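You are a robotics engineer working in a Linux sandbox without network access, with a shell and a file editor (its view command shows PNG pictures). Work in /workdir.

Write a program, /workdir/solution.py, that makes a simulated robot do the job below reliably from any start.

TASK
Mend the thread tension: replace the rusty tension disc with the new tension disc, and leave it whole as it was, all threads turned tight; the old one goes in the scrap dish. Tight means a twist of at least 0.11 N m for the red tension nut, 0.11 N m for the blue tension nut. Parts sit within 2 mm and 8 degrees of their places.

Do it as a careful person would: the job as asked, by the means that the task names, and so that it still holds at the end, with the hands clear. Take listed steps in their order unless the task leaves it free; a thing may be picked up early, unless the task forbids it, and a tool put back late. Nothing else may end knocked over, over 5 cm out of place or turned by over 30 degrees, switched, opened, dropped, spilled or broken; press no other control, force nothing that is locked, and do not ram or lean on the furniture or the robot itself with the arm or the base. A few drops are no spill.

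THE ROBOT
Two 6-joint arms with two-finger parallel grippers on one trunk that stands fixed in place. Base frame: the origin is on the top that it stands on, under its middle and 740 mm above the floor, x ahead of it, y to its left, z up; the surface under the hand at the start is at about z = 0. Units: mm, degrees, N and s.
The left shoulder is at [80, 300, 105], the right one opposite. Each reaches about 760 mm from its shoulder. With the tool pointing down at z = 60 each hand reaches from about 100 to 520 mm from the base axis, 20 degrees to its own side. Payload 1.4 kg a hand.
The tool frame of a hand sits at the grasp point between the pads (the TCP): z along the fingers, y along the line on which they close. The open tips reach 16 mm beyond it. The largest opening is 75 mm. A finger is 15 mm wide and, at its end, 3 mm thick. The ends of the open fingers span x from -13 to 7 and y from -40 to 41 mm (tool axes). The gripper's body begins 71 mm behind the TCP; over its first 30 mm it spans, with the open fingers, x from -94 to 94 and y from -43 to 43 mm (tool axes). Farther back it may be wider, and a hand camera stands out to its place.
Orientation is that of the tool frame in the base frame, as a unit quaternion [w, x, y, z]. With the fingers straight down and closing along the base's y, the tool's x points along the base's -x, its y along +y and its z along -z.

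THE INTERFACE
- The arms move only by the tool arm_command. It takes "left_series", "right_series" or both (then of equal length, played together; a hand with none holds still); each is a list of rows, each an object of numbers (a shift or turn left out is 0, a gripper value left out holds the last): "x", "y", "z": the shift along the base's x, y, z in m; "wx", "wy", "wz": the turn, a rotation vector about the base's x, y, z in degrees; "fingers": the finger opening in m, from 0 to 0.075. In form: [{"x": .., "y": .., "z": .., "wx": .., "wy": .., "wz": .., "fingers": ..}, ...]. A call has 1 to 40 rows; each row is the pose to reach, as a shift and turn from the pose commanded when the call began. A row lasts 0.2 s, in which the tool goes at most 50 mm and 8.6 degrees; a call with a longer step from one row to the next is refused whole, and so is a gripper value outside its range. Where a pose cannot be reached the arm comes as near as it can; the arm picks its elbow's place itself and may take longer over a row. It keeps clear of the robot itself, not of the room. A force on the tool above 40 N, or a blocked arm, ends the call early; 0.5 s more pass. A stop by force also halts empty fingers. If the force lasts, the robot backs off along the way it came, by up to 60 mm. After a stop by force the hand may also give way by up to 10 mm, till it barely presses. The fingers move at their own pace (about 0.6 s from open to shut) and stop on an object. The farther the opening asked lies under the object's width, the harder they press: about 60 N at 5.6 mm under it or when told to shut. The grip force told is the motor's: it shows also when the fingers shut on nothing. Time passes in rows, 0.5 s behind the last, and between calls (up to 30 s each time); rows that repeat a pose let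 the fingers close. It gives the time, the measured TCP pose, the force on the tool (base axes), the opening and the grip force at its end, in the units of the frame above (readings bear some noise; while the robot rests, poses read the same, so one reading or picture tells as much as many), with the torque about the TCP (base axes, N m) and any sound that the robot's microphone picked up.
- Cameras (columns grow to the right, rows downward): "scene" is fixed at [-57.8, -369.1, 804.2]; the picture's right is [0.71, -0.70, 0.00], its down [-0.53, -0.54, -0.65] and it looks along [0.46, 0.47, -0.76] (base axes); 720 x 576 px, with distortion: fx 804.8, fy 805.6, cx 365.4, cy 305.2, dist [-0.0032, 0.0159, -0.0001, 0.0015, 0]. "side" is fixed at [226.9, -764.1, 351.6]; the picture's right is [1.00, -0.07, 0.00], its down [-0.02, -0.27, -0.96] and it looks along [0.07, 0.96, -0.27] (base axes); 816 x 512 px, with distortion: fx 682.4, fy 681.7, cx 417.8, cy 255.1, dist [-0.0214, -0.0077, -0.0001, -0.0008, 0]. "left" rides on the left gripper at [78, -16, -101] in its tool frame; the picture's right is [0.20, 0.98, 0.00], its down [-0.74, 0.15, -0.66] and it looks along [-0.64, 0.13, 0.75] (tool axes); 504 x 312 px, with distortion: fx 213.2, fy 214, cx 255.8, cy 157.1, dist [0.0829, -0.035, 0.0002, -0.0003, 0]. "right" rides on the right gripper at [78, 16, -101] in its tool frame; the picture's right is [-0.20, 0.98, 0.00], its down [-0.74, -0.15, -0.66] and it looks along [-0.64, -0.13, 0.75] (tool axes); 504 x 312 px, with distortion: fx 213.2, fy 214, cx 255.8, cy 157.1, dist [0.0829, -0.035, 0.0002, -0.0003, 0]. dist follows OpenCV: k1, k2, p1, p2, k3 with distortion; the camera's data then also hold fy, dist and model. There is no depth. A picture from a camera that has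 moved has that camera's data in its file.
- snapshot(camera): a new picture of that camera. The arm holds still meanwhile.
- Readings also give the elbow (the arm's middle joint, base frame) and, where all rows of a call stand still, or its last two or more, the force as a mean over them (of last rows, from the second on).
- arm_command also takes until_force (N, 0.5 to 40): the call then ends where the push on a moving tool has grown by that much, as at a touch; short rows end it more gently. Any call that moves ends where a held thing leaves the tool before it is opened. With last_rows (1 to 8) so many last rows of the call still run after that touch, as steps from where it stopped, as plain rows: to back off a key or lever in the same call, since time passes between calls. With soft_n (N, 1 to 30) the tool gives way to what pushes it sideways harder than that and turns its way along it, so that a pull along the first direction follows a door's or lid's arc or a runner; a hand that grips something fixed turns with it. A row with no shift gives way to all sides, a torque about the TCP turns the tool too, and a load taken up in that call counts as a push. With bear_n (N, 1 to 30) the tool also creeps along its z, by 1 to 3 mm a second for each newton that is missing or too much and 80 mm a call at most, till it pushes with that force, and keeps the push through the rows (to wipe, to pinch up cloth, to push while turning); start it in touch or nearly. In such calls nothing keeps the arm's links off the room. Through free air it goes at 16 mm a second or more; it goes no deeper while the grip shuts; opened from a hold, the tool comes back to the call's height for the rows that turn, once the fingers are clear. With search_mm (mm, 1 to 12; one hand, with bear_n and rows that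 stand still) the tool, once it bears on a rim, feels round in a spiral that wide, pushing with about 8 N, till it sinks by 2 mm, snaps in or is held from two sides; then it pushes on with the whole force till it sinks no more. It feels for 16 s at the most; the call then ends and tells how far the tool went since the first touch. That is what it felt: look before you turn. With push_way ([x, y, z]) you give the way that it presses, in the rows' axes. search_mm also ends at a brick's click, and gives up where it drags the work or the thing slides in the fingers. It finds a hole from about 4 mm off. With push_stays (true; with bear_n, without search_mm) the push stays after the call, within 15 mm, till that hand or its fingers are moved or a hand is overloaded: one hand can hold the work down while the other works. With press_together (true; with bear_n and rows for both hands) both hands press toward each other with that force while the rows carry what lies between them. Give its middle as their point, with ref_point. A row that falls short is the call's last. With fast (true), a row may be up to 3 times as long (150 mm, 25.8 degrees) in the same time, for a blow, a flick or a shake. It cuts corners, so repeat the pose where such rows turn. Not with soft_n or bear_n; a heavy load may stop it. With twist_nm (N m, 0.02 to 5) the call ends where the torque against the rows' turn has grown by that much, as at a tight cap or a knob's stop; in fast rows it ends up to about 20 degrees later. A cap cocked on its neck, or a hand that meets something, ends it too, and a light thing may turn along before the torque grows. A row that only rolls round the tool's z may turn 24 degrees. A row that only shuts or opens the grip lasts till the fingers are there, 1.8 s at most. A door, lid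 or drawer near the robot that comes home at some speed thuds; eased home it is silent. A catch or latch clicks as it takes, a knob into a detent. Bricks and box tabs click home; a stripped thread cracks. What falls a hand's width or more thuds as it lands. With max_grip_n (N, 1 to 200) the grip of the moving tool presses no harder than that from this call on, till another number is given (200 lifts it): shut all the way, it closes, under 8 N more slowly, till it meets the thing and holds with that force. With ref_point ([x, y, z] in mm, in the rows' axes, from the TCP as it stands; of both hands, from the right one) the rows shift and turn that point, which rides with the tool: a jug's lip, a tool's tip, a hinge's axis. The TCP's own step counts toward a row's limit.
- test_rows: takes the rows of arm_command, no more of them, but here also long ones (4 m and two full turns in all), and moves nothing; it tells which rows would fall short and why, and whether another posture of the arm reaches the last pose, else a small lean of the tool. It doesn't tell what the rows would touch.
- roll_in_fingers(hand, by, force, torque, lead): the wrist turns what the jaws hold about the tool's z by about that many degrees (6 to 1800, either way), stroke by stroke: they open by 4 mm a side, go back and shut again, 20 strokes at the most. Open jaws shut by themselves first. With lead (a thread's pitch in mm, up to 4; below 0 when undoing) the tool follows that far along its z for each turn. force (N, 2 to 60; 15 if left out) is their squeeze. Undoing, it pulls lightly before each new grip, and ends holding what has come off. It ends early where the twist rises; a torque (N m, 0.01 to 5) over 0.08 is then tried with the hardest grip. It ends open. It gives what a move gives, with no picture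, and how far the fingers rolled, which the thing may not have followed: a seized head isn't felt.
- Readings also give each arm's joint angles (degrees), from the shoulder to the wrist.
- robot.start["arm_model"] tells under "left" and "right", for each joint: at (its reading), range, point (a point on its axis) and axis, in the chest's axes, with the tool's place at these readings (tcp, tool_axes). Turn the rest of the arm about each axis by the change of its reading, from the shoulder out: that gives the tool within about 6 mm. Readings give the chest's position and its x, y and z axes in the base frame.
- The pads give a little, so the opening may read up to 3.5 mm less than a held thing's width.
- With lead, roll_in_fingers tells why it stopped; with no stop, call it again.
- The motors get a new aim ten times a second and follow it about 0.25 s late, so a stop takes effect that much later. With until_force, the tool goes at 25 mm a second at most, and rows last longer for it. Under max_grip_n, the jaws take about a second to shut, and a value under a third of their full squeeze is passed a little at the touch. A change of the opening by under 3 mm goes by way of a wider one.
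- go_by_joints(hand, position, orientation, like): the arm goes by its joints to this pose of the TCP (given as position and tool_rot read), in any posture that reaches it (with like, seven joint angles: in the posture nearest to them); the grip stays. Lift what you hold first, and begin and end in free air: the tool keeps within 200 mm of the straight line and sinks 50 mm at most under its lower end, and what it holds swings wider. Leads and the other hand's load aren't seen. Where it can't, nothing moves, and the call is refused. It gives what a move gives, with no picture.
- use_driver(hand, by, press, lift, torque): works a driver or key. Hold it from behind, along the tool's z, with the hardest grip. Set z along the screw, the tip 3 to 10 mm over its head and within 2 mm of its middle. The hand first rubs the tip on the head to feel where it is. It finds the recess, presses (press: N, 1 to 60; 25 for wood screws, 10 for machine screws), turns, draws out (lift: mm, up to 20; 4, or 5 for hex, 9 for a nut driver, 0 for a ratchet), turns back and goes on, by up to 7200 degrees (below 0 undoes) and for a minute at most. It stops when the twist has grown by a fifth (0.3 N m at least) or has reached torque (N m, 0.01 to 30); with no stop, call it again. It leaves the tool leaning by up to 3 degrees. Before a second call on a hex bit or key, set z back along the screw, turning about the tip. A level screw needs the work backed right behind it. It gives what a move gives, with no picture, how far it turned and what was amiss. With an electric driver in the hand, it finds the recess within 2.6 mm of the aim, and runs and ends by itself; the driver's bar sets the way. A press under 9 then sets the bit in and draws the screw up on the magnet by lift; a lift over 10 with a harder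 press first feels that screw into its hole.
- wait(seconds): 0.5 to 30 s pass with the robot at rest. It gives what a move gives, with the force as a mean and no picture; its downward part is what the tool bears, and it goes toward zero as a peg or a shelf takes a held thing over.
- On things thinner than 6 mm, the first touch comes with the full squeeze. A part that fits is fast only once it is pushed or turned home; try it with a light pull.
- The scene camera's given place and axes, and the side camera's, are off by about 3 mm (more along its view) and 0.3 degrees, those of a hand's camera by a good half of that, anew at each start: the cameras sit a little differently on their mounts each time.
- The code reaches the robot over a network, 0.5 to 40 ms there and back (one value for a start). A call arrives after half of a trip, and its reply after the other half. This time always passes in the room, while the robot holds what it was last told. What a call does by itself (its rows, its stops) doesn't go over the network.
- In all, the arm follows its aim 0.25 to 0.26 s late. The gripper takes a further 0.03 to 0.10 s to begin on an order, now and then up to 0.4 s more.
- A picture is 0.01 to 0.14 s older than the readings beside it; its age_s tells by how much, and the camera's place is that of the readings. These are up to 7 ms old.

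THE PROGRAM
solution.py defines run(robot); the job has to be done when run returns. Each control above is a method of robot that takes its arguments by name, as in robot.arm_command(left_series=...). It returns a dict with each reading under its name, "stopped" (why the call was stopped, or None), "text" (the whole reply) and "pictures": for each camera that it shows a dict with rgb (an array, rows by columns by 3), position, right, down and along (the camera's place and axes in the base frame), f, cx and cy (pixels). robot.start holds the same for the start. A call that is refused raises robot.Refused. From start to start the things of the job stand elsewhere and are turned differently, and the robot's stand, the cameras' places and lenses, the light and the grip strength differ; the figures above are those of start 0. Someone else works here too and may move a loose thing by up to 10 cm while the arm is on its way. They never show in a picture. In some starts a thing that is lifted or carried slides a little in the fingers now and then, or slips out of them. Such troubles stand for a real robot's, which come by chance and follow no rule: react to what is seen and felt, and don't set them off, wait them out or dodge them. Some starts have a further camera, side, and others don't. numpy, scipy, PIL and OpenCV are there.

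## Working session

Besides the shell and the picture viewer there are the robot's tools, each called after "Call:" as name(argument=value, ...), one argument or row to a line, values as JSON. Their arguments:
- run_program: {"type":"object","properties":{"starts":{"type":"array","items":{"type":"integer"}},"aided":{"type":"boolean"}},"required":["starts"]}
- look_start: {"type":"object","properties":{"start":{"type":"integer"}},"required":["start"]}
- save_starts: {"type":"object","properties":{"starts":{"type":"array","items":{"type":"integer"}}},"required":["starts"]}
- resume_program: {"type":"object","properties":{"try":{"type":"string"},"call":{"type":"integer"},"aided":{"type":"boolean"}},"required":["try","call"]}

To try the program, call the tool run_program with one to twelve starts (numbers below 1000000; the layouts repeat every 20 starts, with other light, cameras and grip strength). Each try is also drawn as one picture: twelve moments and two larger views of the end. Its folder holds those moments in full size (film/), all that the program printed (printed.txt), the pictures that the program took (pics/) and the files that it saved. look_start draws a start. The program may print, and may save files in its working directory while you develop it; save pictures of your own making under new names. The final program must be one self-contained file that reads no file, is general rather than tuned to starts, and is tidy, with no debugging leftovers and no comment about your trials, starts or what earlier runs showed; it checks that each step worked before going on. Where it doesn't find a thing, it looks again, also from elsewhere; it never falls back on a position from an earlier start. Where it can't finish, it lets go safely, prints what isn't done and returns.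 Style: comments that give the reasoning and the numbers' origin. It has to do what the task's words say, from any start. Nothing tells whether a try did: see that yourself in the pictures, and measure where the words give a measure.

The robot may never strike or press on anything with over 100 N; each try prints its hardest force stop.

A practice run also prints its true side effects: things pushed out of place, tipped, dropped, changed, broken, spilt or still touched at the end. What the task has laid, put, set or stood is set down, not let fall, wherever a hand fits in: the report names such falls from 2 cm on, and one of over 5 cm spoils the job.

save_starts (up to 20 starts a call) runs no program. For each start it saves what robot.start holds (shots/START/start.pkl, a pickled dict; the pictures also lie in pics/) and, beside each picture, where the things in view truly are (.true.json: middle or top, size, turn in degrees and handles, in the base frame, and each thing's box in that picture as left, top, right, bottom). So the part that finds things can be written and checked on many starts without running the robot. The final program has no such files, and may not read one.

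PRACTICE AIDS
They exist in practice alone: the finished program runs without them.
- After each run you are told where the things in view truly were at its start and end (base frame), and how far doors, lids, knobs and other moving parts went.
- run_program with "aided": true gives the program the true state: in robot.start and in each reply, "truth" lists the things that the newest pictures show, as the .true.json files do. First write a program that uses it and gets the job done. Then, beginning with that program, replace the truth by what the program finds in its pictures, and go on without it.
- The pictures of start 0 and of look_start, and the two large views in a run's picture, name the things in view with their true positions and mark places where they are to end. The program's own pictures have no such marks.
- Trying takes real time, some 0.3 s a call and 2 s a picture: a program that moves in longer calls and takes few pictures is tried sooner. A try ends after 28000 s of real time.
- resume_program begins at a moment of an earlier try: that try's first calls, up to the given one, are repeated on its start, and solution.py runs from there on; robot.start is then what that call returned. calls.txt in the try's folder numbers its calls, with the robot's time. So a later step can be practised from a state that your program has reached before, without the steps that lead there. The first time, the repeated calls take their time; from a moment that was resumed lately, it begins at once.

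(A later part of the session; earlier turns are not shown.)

Call:
run_program(
  starts=[13],
  aided=true,
)

```text
start 13: the program ran to its end; ended at 104 s after 97 calls; force stops 0; side effects: none; picture: runs/005_start13/film.png
truly, at the start (base frame, mm): tension block middle [262.0, 38.0, 52.0], turned -74.0 degrees; felt pad middle [249.0, 82.0, 54.0], turned -74.0 degrees; tension disc middle [231.0, 201.0, 22.0], turned -85.0 degrees; tension disc middle [249.0, 82.0, 61.0], turned -74.0 degrees; felt pad middle [249.0, 82.0, 65.0], turned -74.0 degrees; spring cup middle [249.0, 82.0, 70.0], turned -74.0 degrees; cone spring middle [249.0, 82.0, 79.0], turned -74.0 degrees; stop washer middle [249.0, 82.0, 90.0], turned -74.0 degrees; felt pad middle [274.0, -5.0, 54.0], turned -74.0 degrees; tension disc middle [274.0, -5.0, 58.0], turned -74.0 degrees; tension disc middle [274.0, -5.0, 61.0], turned -74.0 degrees; felt pad middle [274.0, -5.0, 65.0], turned -74.0 degrees; spring cup middle [274.0, -5.0, 71.0], turned -74.0 degrees; cone spring middle [274.0, -5.0, 79.0], turned -74.0 degrees; stop washer middle [274.0, -5.0, 90.0], turned -74.0 degrees; red tension nut middle [249.0, 82.0, 100.0], turned -74.0 degrees
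truly, at the end (base frame, mm): tension block middle [262.0, 38.0, 52.0], turned -74.0 degrees; felt pad middle [249.0, 82.0, 54.0], turned -74.0 degrees; tension disc middle [231.0, 201.0, 22.0], turned -85.0 degrees; tension disc middle [249.0, 82.0, 61.0], turned -74.0 degrees; felt pad middle [249.0, 82.0, 65.0], turned -74.0 degrees; spring cup middle [249.0, 82.0, 70.0], turned -74.0 degrees; cone spring middle [249.0, 82.0, 79.0], turned -74.0 degrees; stop washer middle [249.0, 82.0, 90.0], turned -74.0 degrees; felt pad middle [274.0, -5.0, 54.0], turned -74.0 degrees; tension disc middle [274.0, -5.0, 58.0], turned -74.0 degrees; tension disc middle [274.0, -5.0, 61.0], turned -74.0 degrees; felt pad middle [274.0, -5.0, 65.0], turned -74.0 degrees; spring cup middle [274.0, -5.0, 71.0], turned -74.0 degrees; cone spring middle [274.0, -5.0, 79.0], turned -74.0 degrees; stop washer middle [274.0, -5.0, 90.0], turned -74.0 degrees; red tension nut middle [249.0, 82.0, 100.0], turned -74.0 degrees
0.03 0.01] open 0.0 42.8 F [-1.9  0.2 -0.5] lag [0.07 0.15 0.16]
     fit#69 tray share 0.85 n 324 shift [-0.14  0.26  0.43]
  #69 probe 6 1.5 tip off (tool xy) [-1.82  0.12] z 8.54 tilt [ 0.03 -0.27] open 0.0 43.3 F [-0.6 -0.8 -0.5] lag [1.83 0.08 0.59]
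     fit#71 tray share 0.82 n 311 shift [-0.07 -0.25 -0.29]
  #71 probe 6 0 tip off (tool xy) [-2.17  0.03] z 7.08 tilt [ 0.   -0.44] open 0.0 43.2 F [0.  0.5 0.9] lag [2.1  0.54 1.38]
     fit#73 tray share 0.84 n 320 shift [-0.14 -0.32  0.29]
  #73 probe 6 -2 tip off (tool xy) [-0.92  0.22] z 5.47 tilt [-0.1 -0. ] open 0.0 42.9 F [-1.7 -1.2  0.3] lag [1.02 0.7  1.17]
     fit#75 tray share 0.83 n 313 shift [-0.14  0.28  0.05]
  #75 probe 6 -4 tip off (tool xy) [-0.92  0.2 ] z 5.43 tilt [-0.08 -0.07] open 0.0 42.8 F [ 1.9 -0.2  2.9] lag [0.99 0.05 3.39]
     fit#77 tray share 0.83 n 313 shift [0.03 0.54 0.03]
  #77 probe 6 -7 tip off (tool xy) [-0.91  0.2 ] z 5.46 tilt [-0.08 -0.12] open 0.0 43.0 F [0.5 0.  6.3] lag [ 0.8  -0.2   6.43]
     fit#83 tray share 0.87 n 174 shift [ 0.21 -0.77  1.41]
  #83  tip off (tool xy) [-0.18 -1.03] z 4.97 tilt [-0.05 -0.12] open 0.0 43.2 F [ 1.7 -1.6 -0.8] lag [-0.03  0.11 -0.08]
     fit#85 tray share 0.91 n 178 shift [0.34 0.   0.11]
  #85  tip off (tool xy) [-1.71  0.11] z 4.14 tilt [ 0.03 -0.24] open 0.0 43.4 F [ 2.4 -0.3 -0.7] lag [0.38 0.1  0.02]
     fit#87 tray share 0.94 n 177 shift [0.38 0.38 0.18]
  #87 probe 0 1.5 tip off (tool xy) [-0.71 -0.  ] z 1.96 tilt [ 0.08 -0.16] open 0.0 43.4 F [0.2 0.2 0.2] lag [ 0.26 -0.28  0.34]
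     fit#89 tray share 0.93 n 179 shift [-0.21  0.78  0.04]
  #89 probe 0 0 tip off (tool xy) [ 1.21 -0.05] z -0.41 tilt [-0.03  0.04] open 0.0 43.3 F [-1.6 -0.4 -1.3] lag [-1.01 -0.69 -0.38]
     fit#91 tray share 0.91 n 179 shift [-0.36  0.07  0.1 ]
  #91 probe 0 -2 tip off (tool xy) [ 1.68 -0.02] z -0.50 tilt [-0.08  0.15] open 0.0 42.9 F [-0.8  0.1  1. ] lag [-1.36  0.28  1.45]
     fit#93 tray share 0.88 n 174 shift [-0.1   0.39  0.14]
  #93 probe 0 -4 tip off (tool xy) [ 1.61 -0.02] z -0.47 tilt [0.04 0.05] open 0.0 43.2 F [1.  0.2 2.4] lag [-1.53 -0.48  3.44]
     fit#95 tray share 0.90 n 178 shift [-0.1   0.18  0.11]
  #95 probe 0 -7 tip off (tool xy) [ 1.6 -0. ] z -0.52 tilt [0.03 0.05] open 0.0 42.9 F [ 1.1 -0.2  3.9] lag [-1.51 -0.28  6.42]
[ -2.45  -0.6   -0.62  -3.02   2.75  -0.1   -0.81  -0.56  -0.34  -0.03   0.4    1.22  -0.09  -0.1    0.03  -0.86   0.37  -1.4   -0.1    0.05  -0.07 286.61  54.86 -71.65 270.24 310.21 -82.  ]
```

```bash
cd /workdir; cat runs/005*/printed.txt | cut -c1-220
```

```text
     fit#2 fingers share 0.93 n 69 shift [0. 0. 0.]
     fit#4 block share 0.73 n 183 shift [-11.54   3.46   2.11]
     fit#4 tray share 0.84 n 217 shift [-0.35  0.97 -0.34]
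[  0.35  -0.58  -0.27  -3.02   2.72  -0.15  -0.71  -0.26  -0.32  -0.01   0.    -0.03  -0.    -0.03  -0.    -0.95   0.48  -1.42  -0.05   0.03  -0.08 273.96  45.86 -74.53 270.41 301.36 -84.87]
     true tension block [262.0, 38.0, 52.0] [0.0, 104.0] tilt 0 yaw -74.0
     true tension disc [231.0, 201.0, 22.0] [20.0, 24.0] tilt 180 yaw -85.0
     true tension disc [249.0, 82.0, 61.0] [59.0, 63.0] tilt 0 yaw -74.0
     true tension disc [274.0, -5.0, 58.0] [56.0, 60.0] tilt 180 yaw -74.0
     true tension disc [274.0, -5.0, 61.0] [60.0, 63.0] tilt 0 yaw -74.0
     fit#6 fingers share 0.84 n 62 shift [-0.06 -0.05 -0.03]
[-0.92  0.39 -1.44 -0.06  0.05 -0.07]
     fit#11 block share 0.73 n 221 shift [ 1.8   1.2  -0.54]
  #11  tip off (tool xy) [-0.55  1.28] z 109.72 tilt [ 0.53 -0.01] open 0.0 43.0 F [ 1.9 -1.   0. ] lag [-0.11  0.03 -0.23]
     fit#13 block share 0.72 n 219 shift [-0.08  0.04  0.07]
  #13  tip off (tool xy) [ 0.11 -0.12] z 111.53 tilt [-0.04 -0.13] open 0.0 43.2 F [ 0.7 -0.6  0.7] lag [-0.03 -0.04  0.14]
     fit#15 block share 0.73 n 223 shift [-0.42 -0.19  0.09]
  #15 probe 107 1.5 tip off (tool xy) [-0.17 -0.82] z 110.04 tilt [-0.27 -0.17] open 0.0 42.7 F [ 1.4 -0.5  1.1] lag [ 0.32 -0.61  1.45]
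     fit#17 block share 0.72 n 219 shift [0.31 0.27 0.06]
  #17 probe 107 0 tip off (tool xy) [-0.58 -1.32] z 108.10 tilt [-0.42 -0.2 ] open 0.0 43.2 F [ 3.2 -2.   1.3] lag [ 0.24 -1.49  1.03]
     fit#19 block share 0.73 n 222 shift [-0.94 -0.43 -0.03]
  #19 probe 107 -2 tip off (tool xy) [ 0.11 -0.75] z 106.04 tilt [-0.3   0.01] open 0.0 43.2 F [ 1.4 -1.7  1.9] lag [ 0.4  -0.34  1.08]
     fit#21 block share 0.74 n 226 shift [-0.16 -0.06  0.19]
  #21 probe 107 -4 tip off (tool xy) [-0.14 -0.91] z 106.03 tilt [-0.43 -0.02] open 0.0 42.6 F [ 0.4 -1.   1.6] lag [ 0.13 -0.78  2.84]
     fit#23 block share 0.70 n 214 shift [-0.16  0.11  0.04]
  #23 probe 107 -7 tip off (tool xy) [-0.06 -0.95] z 105.92 tilt [-0.66 -0.26] open 0.0 42.9 F [ 2.5 -2.2  5.4] lag [-0.04 -0.94  5.89]
     fit#29 block share 0.68 n 163 shift [-0.69  0.84 -0.41]
  #29  tip off (tool xy) [1.1  1.38] z 31.10 tilt [-0.07  0.22] open 0.0 42.4 F [ 1.  -1.1 -0.7] lag [-0.15  0.17 -0.12]
     fit#31 block share 0.69 n 166 shift [ 0.18  0.08 -0.11]
  #31  tip off (tool xy) [0.39 0.43] z 30.99 tilt [-0.01  0.11] open 0.0 42.8 F [-0.9 -0.4 -0.6] lag [-0.16  0.13 -0.27]
     fit#33 block share 0.68 n 164 shift [-0.27 -0.31  0.27]
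  #33 probe 28 1.5 tip off (tool xy) [-1.22 -0.38] z 30.61 tilt [-0.14 -0.26] open 0.0 43.0 F [-1.4  2.1 -0.8] lag [ 1.38 -0.14  0.85]
     fit#35 block share 0.68 n 162 shift [-0.17 -0.13 -0.01]
  #35 probe 28 0 tip off (tool xy) [-0.97 -0.36] z 29.70 tilt [-0.14 -0.26] open 0.0 42.8 F [ 0.5 -1.  -0.4] lag [ 1.01 -0.26  1.71]
     fit#37 block share 0.70 n 165 shift [ 0.07  0.24 -0.13]
  #37 probe 28 -2 tip off (tool xy) [-0.13  0.35] z 29.02 tilt [-0.04 -0.06] open 0.0 42.8 F [-0.2 -0.9  0.7] lag [0.05 0.11 3.15]
     fit#39 block share 0.70 n 167 shift [ 0.04  0.13 -0.06]
  #39 probe 28 -4 tip off (tool xy) [-0.18  0.35] z 28.97 tilt [-0.09 -0.04] open 0.0 43.3 F [-1.   0.3  1.8] lag [0.13 0.26 5.03]
     fit#41 block share 0.66 n 157 shift [-0.28 -0.15  0.14]
  #41 probe 28 -7 tip off (tool xy) [-0.21  0.3 ] z 28.91 tilt [-0.15 -0.03] open 0.0 43.1 F [ 1.4 -0.1  4.9] lag [0.48 0.47 7.76]
     fit#47 tray share 0.91 n 294 shift [3.23 0.8  1.  ]
  #47  tip off (tool xy) [-2.98 -1.12] z 36.43 tilt [-0.3  -0.21] open 0.0 42.7 F [-2.   0.2 -1. ] lag [-0.13 -0.24  0.15]
     fit#49 tray share 0.87 n 288 shift [ 0.09  0.16 -0.09]
  #49  tip off (tool xy) [-0.98 -0.23] z 35.29 tilt [ 0.08 -0.24] open 0.0 43.1 F [-0.5 -0.4 -0.4] lag [ 0.25 -0.09  0.12]
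     fit#51 tray share 0.91 n 294 shift [-0.18 -0.21  0.41]
  #51 probe 31 1.5 tip off (tool xy) [-1.78 -0.16] z 33.88 tilt [-0.04 -0.3 ] open 0.0 42.9 F [1.1 0.5 0.5] lag [1.87 0.31 0.99]
     fit#53 tray share 0.87 n 276 shift [ 0.32  0.53 -0.05]
  #53 probe 31 0 tip off (tool xy) [-2.5  -0.31] z 32.20 tilt [-0.05 -0.46] open 0.0 42.9 F [0.  0.5 0.8] lag [ 2.09 -0.47  1.29]
     fit#55 tray share 0.88 n 284 shift [-0.03  0.16  0.16]
  #55 probe 31 -2 tip off (tool xy) [-1.37 -0.05] z 31.52 tilt [-0.04 -0.32] open 0.0 43.0 F [-0.7  0.1  1.2] lag [1.54 0.39 2.38]
     fit#57 tray share 0.87 n 278 shift [-0.07  0.27  0.07]
  #57 probe 31 -4 tip off (tool xy) [-1.43 -0.12] z 31.44 tilt [-0.13 -0.33] open 0.0 43.6 F [ 0.7 -0.4  3.5] lag [ 1.44 -0.08  4.41]
     fit#59 tray share 0.87 n 279 shift [-0.1  -0.03  0.15]
  #59 probe 31 -7 tip off (tool xy) [-1.41 -0.08] z 31.44 tilt [-0.22 -0.32] open 0.0 42.8 F [1.4 0.1 5.3] lag [1.39 0.2  7.32]
     fit#65 tray share 0.85 n 328 shift [ 0.31  0.01 -0.61]
  #65  tip off (tool xy) [ 0.33 -0.66] z 9.12 tilt [-0.22  0.26] open 0.0 43.1 F [-3.3 -0.1 -0.8] lag [-0.17 -0.15  0.05]
     fit#67 tray share 0.85 n 331 shift [ 0.01 -0.19 -0.17]
  #67  tip off (tool xy) [-0.29  0.26] z 10.35 tilt [0.03 0.01] open 0.0 42.8 F [-1.9  0.2 -0.5] lag [0.07 0.15 0.16]
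     fit#69 tray share 0.85 n 324 shift [-0.14  0.26  0.43]
  #69 probe 6 1.5 tip off (tool xy) [-1.82  0.12] z 8.54 tilt [ 0.03 -0.27] open 0.0 43.3 F [-0.6 -0.8 -0.5] lag [1.83 0.08 0.59]
     fit#71 tray share 0.82 n 311 shift [-0.07 -0.25 -0.29]
  #71 probe 6 0 tip off (tool xy) [-2.17  0.03] z 7.08 tilt [ 0.   -0.44] open 0.0 43.2 F [0.  0.5 0.9] lag [2.1  0.54 1.38]
     fit#73 tray share 0.84 n 320 shift [-0.14 -0.32  0.29]
  #73 probe 6 -2 tip off (tool xy) [-0.92  0.22] z 5.47 tilt [-0.1 -0. ] open 0.0 42.9 F [-1.7 -1.2  0.3] lag [1.02 0.7  1.17]
     fit#75 tray share 0.83 n 313 shift [-0.14  0.28  0.05]
  #75 probe 6 -4 tip off (tool xy) [-0.92  0.2 ] z 5.43 tilt [-0.08 -0.07] open 0.0 42.8 F [ 1.9 -0.2  2.9] lag [0.99 0.05 3.39]
     fit#77 tray share 0.83 n 313 shift [0.03 0.54 0.03]
  #77 probe 6 -7 tip off (tool xy) [-0.91  0.2 ] z 5.46 tilt [-0.08 -0.12] open 0.0 43.0 F [0.5 0.  6.3] lag [ 0.8  -0.2   6.43]
     fit#83 tray share 0.87 n 174 shift [ 0.21 -0.77  1.41]
  #83  tip off (tool xy) [-0.18 -1.03] z 4.97 tilt [-0.05 -0.12] open 0.0 43.2 F [ 1.7 -1.6 -0.8] lag [-0.03  0.11 -0.08]
     fit#85 tray share 0.91 n 178 shift [0.34 0.   0.11]
  #85  tip off (tool xy) [-1.71  0.11] z 4.14 tilt [ 0.03 -0.24] open 0.0 43.4 F [ 2.4 -0.3 -0.7] lag [0.38 0.1  0.02]
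     fit#87 tray share 0.94 n 177 shift [0.38 0.38 0.18]
  #87 probe 0 1.5 tip off (tool xy) [-0.71 -0.  ] z 1.96 tilt [ 0.08 -0.16] open 0.0 43.4 F [0.2 0.2 0.2] lag [ 0.26 -0.28  0.34]
     fit#89 tray share 0.93 n 179 shift [-0.21  0.78  0.04]
  #89 probe 0 0 tip off (tool xy) [ 1.21 -0.05] z -0.41 tilt [-0.03  0.04] open 0.0 43.3 F [-1.6 -0.4 -1.3] lag [-1.01 -0.69 -0.38]
     fit#91 tray share 0.91 n 179 shift [-0.36  0.07  0.1 ]
  #91 probe 0 -2 tip off (tool xy) [ 1.68 -0.02] z -0.50 tilt [-0.08  0.15] open 0.0 42.9 F [-0.8  0.1  1. ] lag [-1.36  0.28  1.45]
     fit#93 tray share 0.88 n 174 shift [-0.1   0.39  0.14]
  #93 probe 0 -4 tip off (tool xy) [ 1.61 -0.02] z -0.47 tilt [0.04 0.05] open 0.0 43.2 F [1.  0.2 2.4] lag [-1.53 -0.48  3.44]
     fit#95 tray share 0.90 n 178 shift [-0.1   0.18  0.11]
  #95 probe 0 -7 tip off (tool xy) [ 1.6 -0. ] z -0.52 tilt [0.03 0.05] open 0.0 42.9 F [ 1.1 -0.2  3.9] lag [-1.51 -0.28  6.42]
[ -2.45  -0.6   -0.62  -3.02   2.75  -0.1   -0.81  -0.56  -0.34  -0.03   0.4    1.22  -0.09  -0.1    0.03  -0.86   0.37  -1.4   -0.1    0.05  -0.07 286.61  54.86 -71.65 270.24 310.21 -82.  ]
```

```bash
cd /workdir && ls && cat src/a_base.py src/b_vision.py
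```

```text
dev
pics
runs
shots
solution.py
src
start0
import cv2
import numpy as np
from scipy.spatial.transform import Rotation

# ---------------------------------------------------------------- geometry

UP = np.array([0.0, 0.0, 1.0])


class Trouble(Exception):
    """A step did not work, and trying it again did not help."""


def turn(vector):
    """Rotation matrix of a rotation vector in degrees."""
    return cv2.Rodrigues(np.radians(np.asarray(vector, float)))[0]


def turn_of(matrix):
    """Rotation vector, in degrees, of a rotation matrix."""
    return Rotation.from_matrix(matrix).as_rotvec(degrees=True)


def upright(yaw):
    """Tool axes with the fingers down and the camera looking out along yaw."""
    return turn(yaw * UP) @ np.diag([-1.0, 1.0, -1.0])


def heading(vector):
    return float(np.degrees(np.arctan2(vector[1], vector[0])))


def length(vector):
    return float(np.linalg.norm(vector))


# ---------------------------------------------------------------- outlines
# An outline is a row of points on a thing's silhouette, each with its tangent
# and its outward direction. Sizes were measured in calibrated pictures, as the
# edges appear there (rounded corners make them a little smaller than drawn).

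# Weights of R, G and B that make the inside of an outline the brighter side.
BRIGHT, DARK = (0.33, 0.34, 0.33), (0, -1, 0)
RED, BLUE = (1, -1, 0), (-1, 0, 1)
WOOD, NOT_WOOD = (1, 0, -1), (-1, 0, 1)
WOOD_ON_GREEN, GREY_ON_GREEN = (1, -0.5, -0.5), (0.5, -1, 0.5)

# Block frame: x from the red post to the blue one, origin on the table.
RED_POST, BLUE_POST = np.array([-45.0, 0.0]), np.array([45.0, 0.0])
RED_DOT, BLUE_DOT = np.array([-45.0, -28.0]), np.array([45.0, -28.0])
DOT_Z, NUT_Z = 29.3, 101.0
# Tray frame: two rows of four pegs, 60 mm by 70 mm apart.
PEGS = [np.array([x, y]) for y in (-35.0, 35.0) for x in (-90.0, -30.0, 30.0, 90.0)]
TIP = 15.05                  # the fingers' flat ends, along the tool's z


def circle(centre, radius, count):
    angle = (np.arange(count) + 0.5) * 2 * np.pi / count
    out = np.c_[np.cos(angle), np.sin(angle)]
    return centre + radius * out, out


def rectangle(half_x, half_y, corner, rounded=False):
    """Points about 4 mm apart; sharp corners are left out."""
    points, outs = [], []
    along_x = np.linspace(-1, 1, int(half_x / 2)) * (half_x - corner - 1)
    along_y = np.linspace(-1, 1, int(half_y / 2)) * (half_y - corner - 1)
    for side in (1, -1):
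        points += [(x, side * half_y) for x in along_x] + [(side * half_x, y) for y in along_y]
        outs += [(0, side)] * len(along_x) + [(side, 0)] * len(along_y)
    if rounded:
        arc, out = circle(np.zeros(2), corner, 24)
        points += list(arc + np.sign(out) * [half_x - corner, half_y - corner])
        outs += list(out)
    return np.array(points, float), np.array(outs, float)


def prism(shape, near_z, far_z, eye):
    """Seen from above, an upright prism ends at its foot on the near side, at its top beyond."""
    points, out = shape
    near = ((eye[:2] - points) * out).sum(1) > 0
    zero = np.zeros(len(points))
    return (np.c_[points, np.where(near, near_z, far_z)],
            np.c_[-out[:, 1], out[:, 0], zero], np.c_[out, zero])


def flanks(centre, radius, low, high, eye, count):
    """The two upright silhouette lines of a cylinder."""
    to_eye = eye[:2] - centre
    spread = np.arccos(min(1.0, radius / length(to_eye)))
    angle = np.repeat(np.arctan2(to_eye[1], to_eye[0]) + np.array([spread, -spread]), count)
    out = np.c_[np.cos(angle), np.sin(angle), 0 * angle]
    z = np.tile(low + (high - low) * (np.arange(count) + 0.5) / count, 2)
    return np.c_[centre + radius * out[:, :2], z], np.tile(UP, (2 * count, 1)), out


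def in_line_of_sight(points, eye, centre, radius, low, high):
    """Which points have this upright cylinder before or behind them."""
    ray = eye - points
    ends = np.sort(np.clip((np.array([[low], [high]]) - points[:, 2]) / ray[:, 2], -1e3, 1), 0)
    nearest = ((centre - points[:, :2]) * ray[:, :2]).sum(1) / (ray[:, :2] ** 2).sum(1)
    along = np.clip(nearest, ends[0], ends[1])[:, None]
    return np.linalg.norm(points[:, :2] + along * ray[:, :2] - centre, axis=1) < radius


class Outlines:
    """All outline points of a thing that are clear of its own other bodies."""

    def __init__(self, lines, bodies, eye):
        # lines: (kind, colour weights, outline, index of the body it belongs to)
        counts = [len(line[2][0]) for line in lines]
        points, tangents, outs = (np.vstack([line[2][i] for line in lines]) for i in range(3))
        kinds, weights, owners = (np.repeat([line[i] for line in lines], counts, 0) for i in (0, 1, 3))
        clear = np.ones(len(points), bool)
        for index, body in enumerate(bodies):
            clear &= (owners == index) | ~in_line_of_sight(points, eye, *body)
        self.points, self.tangents, self.outs = points[clear], tangents[clear], outs[clear]
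        self.kinds, self.weights = kinds[clear], weights[clear]


def block_outlines(eye, red_nut_on):
    lines = [("plate", BRIGHT, prism(rectangle(87.9, 37.85, 12.3, True), 22.0, 28.0, eye), -1),
             ("base", GREY_ON_GREEN, prism(rectangle(97.9, 49.05, 3), 0.7, 22.0, eye), -1)]
    bodies = []
    for post, dot, colour in ((RED_POST, RED_DOT, RED), (BLUE_POST, BLUE_DOT, BLUE)):
        lines.append(("dot", colour, prism(circle(dot, 4.62, 20), DOT_Z, DOT_Z, eye), -1))
        # The stack, the wire thread guide behind it, and the nut.
        bodies += [(post, 17.5, 28, 75), (post, 12, 75, 93), (post + [0, 30], 5, 28, 58),
                   (post, 13.5, 92, 107)]
        if red_nut_on or colour is BLUE:
            own = len(bodies) - 1
            lines += [("nut", colour, prism(circle(post, 12.04, 36), 95.9, 105.7, eye), own),
                      ("nut", colour, flanks(post, 12.04, 95.9, 105.7, eye, 3), own)]
    return Outlines(lines, bodies, eye)


def tray_outlines(eye, taken):
    lines = [("rim", WOOD_ON_GREEN, prism(rectangle(124.85, 69.95, 3), 0.7, 9.05, eye), -1),
             ("floor", NOT_WOOD, prism(rectangle(120.35, 65.25, 8), 9.05, 6.35, eye), -1)]
    bodies = []
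    for index, peg in enumerate(PEGS):
        own = len(bodies)
        bodies.append((peg, 9, 6, 20))
        if index in taken:
            bodies.append((peg, 17.5, 19, 20 + max(12, taken[index])))
            continue
        bodies.append((peg, 3.8, 20, 32))
        lines += [("peg", WOOD, prism(circle(peg, 7.4, 20), 6.35, 19.25, eye), own),
                  ("peg", WOOD, flanks(peg, 7.4, 6.35, 19.25, eye, 4), own),
                  ("pin", WOOD, prism(circle(peg, 2.23, 10), 19.25, 30.3, eye), own + 1)]
    return Outlines(lines, bodies, eye)


def finger_outlines(opening):
    """Tool frame. Per edge: its ends (y counted from the pad), points, outward direction."""
    edges = [((-28.79, 0.82, -12), (-8.39, 0.09, 11), 14, (-0.8, 0, 0.6)),
             ((-3, 0.25, TIP), (4, 0.25, TIP), 6, (0, 0, 1)),
             ((6.07, 0.6, TIP), (6.07, 1.4, TIP), 3, (0.7, 0, 0.7)),
             ((6.8, 2.9, 13), (6.9, 6.56, -8), 14, (0, 1, 0))]
    lines = []
    for mirror in np.array([[1, 1, 1], [1, -1, 1]]):
        for first, last, count, out in edges:
            points = (np.linspace(first, last, count) + [0, opening / 2, 0]) * mirror
            tangent = (points[-1] - points[0]) / length(points[-1] - points[0])
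            outline = points, np.tile(tangent, (count, 1)), np.tile(out * mirror, (count, 1))
            lines.append(("finger", DARK, outline, -1))
    return Outlines(lines, [], None)


def finger_hulls(opening):
    """Corners of the convex pieces of the two fingers, in the tool frame."""
    pieces = ([(6, 0, 15), (-4, 0, 15), (7, 3, 14), (7, 6.5, -8), (-29, 0, -12)],
              [(7, 6.5, -8), (-29, 0, -12), (-50, 0, -42), (10, 0, -72), (10, 22, -50), (10, 23, -72)])
    return [(np.array(piece) + [0, opening / 2, 0]) * [1, side, 1]
            for piece in pieces for side in (1, -1)]


# ---------------------------------------------------------------- pictures

class Picture:
    """A picture of the hand's camera, with its colour cast taken out."""

    def __init__(self, data):
        self.data = data
        rgb = data["rgb"].astype(np.float32)
        # The gripper's body is neutral grey and always fills the bottom middle.
        grey = np.median(rgb[285:305, 170:290].reshape(-1, 3), 0)
        self.rgb = rgb * (grey.mean() / grey)
        self.height, self.width = rgb.shape[:2]
        self.covered = np.zeros(rgb.shape[:2], np.uint8)
        self.covered[240:, 90:440] = 1

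    def pixels(self, points):
        """Pixels of points given in the camera's axes."""
        k1, k2, p1, p2 = self.data["dist"][:4]
        depth = np.maximum(points[..., 2], 1e-3)
        x, y = points[..., 0] / depth, points[..., 1] / depth
        r2 = np.minimum(x * x + y * y, 2.5)       # the lens model holds only inside the picture
        scale = 1 + k1 * r2 + k2 * r2 * r2
        u = x * scale + 2 * p1 * x * y + p2 * (r2 + 2 * x * x)
        v = y * scale + p1 * (r2 + 2 * y * y) + 2 * p2 * x * y
        return np.stack([self.data["cx"] + self.data["f"] * u, self.data["cy"] + self.data["fy"] * v], -1)

    def on_plane(self, pixel, camera, z):
        """Where a pixel's ray meets the level plane z."""
        data = self.data
        lens = np.array([[data["f"], 0, data["cx"]], [0, data["fy"], data["cy"]], [0, 0, 1]])
        flat = cv2.undistortPoints(np.array([[pixel]], float), lens, np.array(data["dist"]))[0, 0]
        eye, axes = camera
        ray = axes @ np.r_[flat, 1]
        return eye + ray * (z - eye[2]) / min(ray[2], -1e-3)

    def cover(self, points):
        """Mark the hull of these points (camera axes) as hiding what lies behind."""
        hull = cv2.convexHull(np.round(self.pixels(points)).astype(np.int32))
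        cv2.fillConvexPoly(self.covered, hull, 1)
        cv2.polylines(self.covered, [hull], True, 1, 7)

    def shows(self, points, pixels, behind_fingers=True):
        u, v = pixels[..., 0], pixels[..., 1]
        inside = ((points[..., 2] > 20) & (u > 4) & (u < self.width - 5) & (v > 4) & (v < self.height - 5))
        if behind_fingers:
            inside &= self.covered[np.clip(v, 0, self.height - 1).astype(int),
                                   np.clip(u, 0, self.width - 1).astype(int)] == 0
        return inside

    def sample(self, pixels, image=None):
        pixels = np.clip(pixels, -10, 1000).astype(np.float32)
        return cv2.remap(self.rgb if image is None else image, pixels[..., 0], pixels[..., 1],
                         cv2.INTER_LINEAR, borderMode=cv2.BORDER_REPLICATE)

    def mask(self, colour):
        """Pixels of one of the job's plain colours, by ratios that shading leaves alone."""
        r, g, b = np.moveaxis(cv2.GaussianBlur(self.rgb, (0, 0), 0.8), -1, 0) + 5
        found = {"red": (r > 1.9 * g) & (r > 1.9 * b) & (g < 1.35 * b),
                 "blue": (b > 1.4 * r) & (b > 1.2 * g),
                 "wood": (r > 1.4 * b) & (r - g > 0.25 * (r - b)) & (r - g < 0.65 * (r - b)),
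                 "green": (g > 1.12 * r) & (g > 1.08 * b)}[colour]
        return (found & (self.covered == 0)).astype(np.uint8)

    def from_above(self, image, camera, z, grid):
        """An image laid onto the plane z at the grid's x and y; zero where it shows nothing."""
        eye, axes = camera
        points = (np.dstack([grid, np.full(grid.shape[:2], z)]) - eye) @ axes
        pixels = self.pixels(points)
        return self.sample(pixels, image.astype(np.float32)) * self.shows(points, pixels)

    def edges(self, outlines, camera, reach, behind_fingers=True):
        """Seek each outline point's edge along its normal, up to reach pixels either way.

        Gives which points are in view, the edges' pixels, the normals, and the
        steps in colour (zero where there is no edge).
        """
        eye, axes = camera
        points = (outlines.points - eye) @ axes
        pixels = self.pixels(points)
        along = self.pixels(points + 0.1 * outlines.tangents @ axes) - pixels
        along /= np.maximum(np.linalg.norm(along, axis=1), 1e-9)[:, None]
        normals = np.c_[along[:, 1], -along[:, 0]]
        outward = self.pixels(points + 0.1 * outlines.outs @ axes) - pixels
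        normals *= np.sign((normals * outward).sum(1))[:, None]
        seen = self.shows(points, pixels, behind_fingers)

        steps = np.arange(-reach - 2, reach + 2.01, 0.5)
        line = pixels[:, None] + steps[None, :, None] * normals[:, None]
        colours = sum(self.sample(line + side * along[:, None]) for side in (-0.8, 0, 0.8)) / 3
        value = (colours * outlines.weights[:, None]).sum(-1)
        drop = (value[:, :-4] + value[:, 1:-3] - value[:, 3:-1] - value[:, 4:]) / 2
        steps = steps[2:-2]
        nearness = 1 - 0.3 * (steps[1:-1] / (reach + 1)) ** 2
        best, rows = np.argmax(drop[:, 1:-1] * nearness, 1) + 1, np.arange(len(drop))
        before, peak, after = (drop[rows, best + i] for i in (-1, 0, 1))
        bend = np.minimum(before - 2 * peak + after, -1e-6)
        offsets = steps[best] + 0.5 * np.clip(0.5 * (before - after) / bend, -1, 1)
        found = seen & (peak > 5) & (peak >= before) & (peak >= after)     # grain stays under 5
        return seen, pixels + offsets[:, None] * normals, normals, peak * found


# ---------------------------------------------------------------- first guesses

CELL = 2.5
TABLE_GRID = np.dstack(np.meshgrid(np.arange(0, 560, CELL), np.arange(-420, 620, CELL), indexing="ij"))


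def guess_block(picture, camera):
    """Poses (x, y, yaw) that put a red and a blue blob on the nuts or the dots, best first."""
    marks = {}
    for colour, post, dot in (("red", RED_POST, RED_DOT), ("blue", BLUE_POST, BLUE_DOT)):
        marks[colour] = []
        _, _, stats, centres = cv2.connectedComponentsWithStats(picture.mask(colour))
        for area, centre in zip(stats[1:, 4], centres[1:]):
            for own, z, face in ((post, NUT_Z, 560.0), (dot, DOT_Z, 55.0)):      # mm^2 seen aslant
                place = picture.on_plane(centre, camera, z)
                depth = (place - camera[0]) @ camera[1][:, 2]
                misfit = abs(np.log(area * (depth / picture.data["f"]) ** 2 / face))
                if misfit < 1 and area > 8:
                    marks[colour].append((own, place[:2], misfit))
    guesses = []
    for red_own, red, red_misfit in marks["red"]:
        for blue_own, blue, blue_misfit in marks["blue"]:
            stretch = abs(length(blue - red) - length(blue_own - red_own))
            if stretch < 20:             # a camera 6 degrees off stretches the pair that much
                yaw = heading(blue - red) - heading(blue_own - red_own)
                middle = (red + blue) / 2 - turn(yaw * UP)[:2, :2] @ (red_own + blue_own) / 2
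                misfit = stretch / 10 + red_misfit + blue_misfit + 2 * (red_own[1] != blue_own[1])
                guesses.append((misfit, np.r_[middle, (yaw + 270) % 360 - 270]))
    return [pose for _, pose in sorted(guesses, key=lambda guess: guess[0])[:4]]


def guess_tray(picture, camera):
    """Poses that lay the rim and pegs on wood colour, and the floor on no table green."""
    wood = cv2.GaussianBlur(picture.from_above(picture.mask("wood"), camera, 11, TABLE_GRID), (0, 0), 1.5)
    green = picture.from_above(picture.mask("green"), camera, 11, TABLE_GRID)
    if wood.sum() * CELL ** 2 < 1200:           # less than a third of the rim
        return []
    span = np.arange(-150, 151, CELL)
    patch = np.dstack(np.meshgrid(span, span, indexing="ij"))
    guesses = []
    for yaw in range(-180, 0, 4):               # the tray looks the same after half a turn
        own = patch @ turn(yaw * UP)[:2, :2]
        edge = np.maximum(np.abs(own[..., 0]) - 122, np.abs(own[..., 1]) - 67)
        pegs = np.min([np.linalg.norm(own - peg, axis=-1) for peg in PEGS], 0)
        wooden = ((np.abs(edge) < 5) | (pegs < 10)).astype(np.float32)
        score = (cv2.filter2D(wood, -1, wooden, borderType=cv2.BORDER_CONSTANT)
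                 - 0.3 * cv2.filter2D(green, -1, (edge < -6).astype(np.float32), borderType=cv2.BORDER_CONSTANT))
        best = np.unravel_index(np.argmax(score), score.shape)
        guesses.append((-score[best], np.r_[TABLE_GRID[best], yaw]))
    return [pose for _, pose in sorted(guesses, key=lambda guess: guess[0])[:3]]
```

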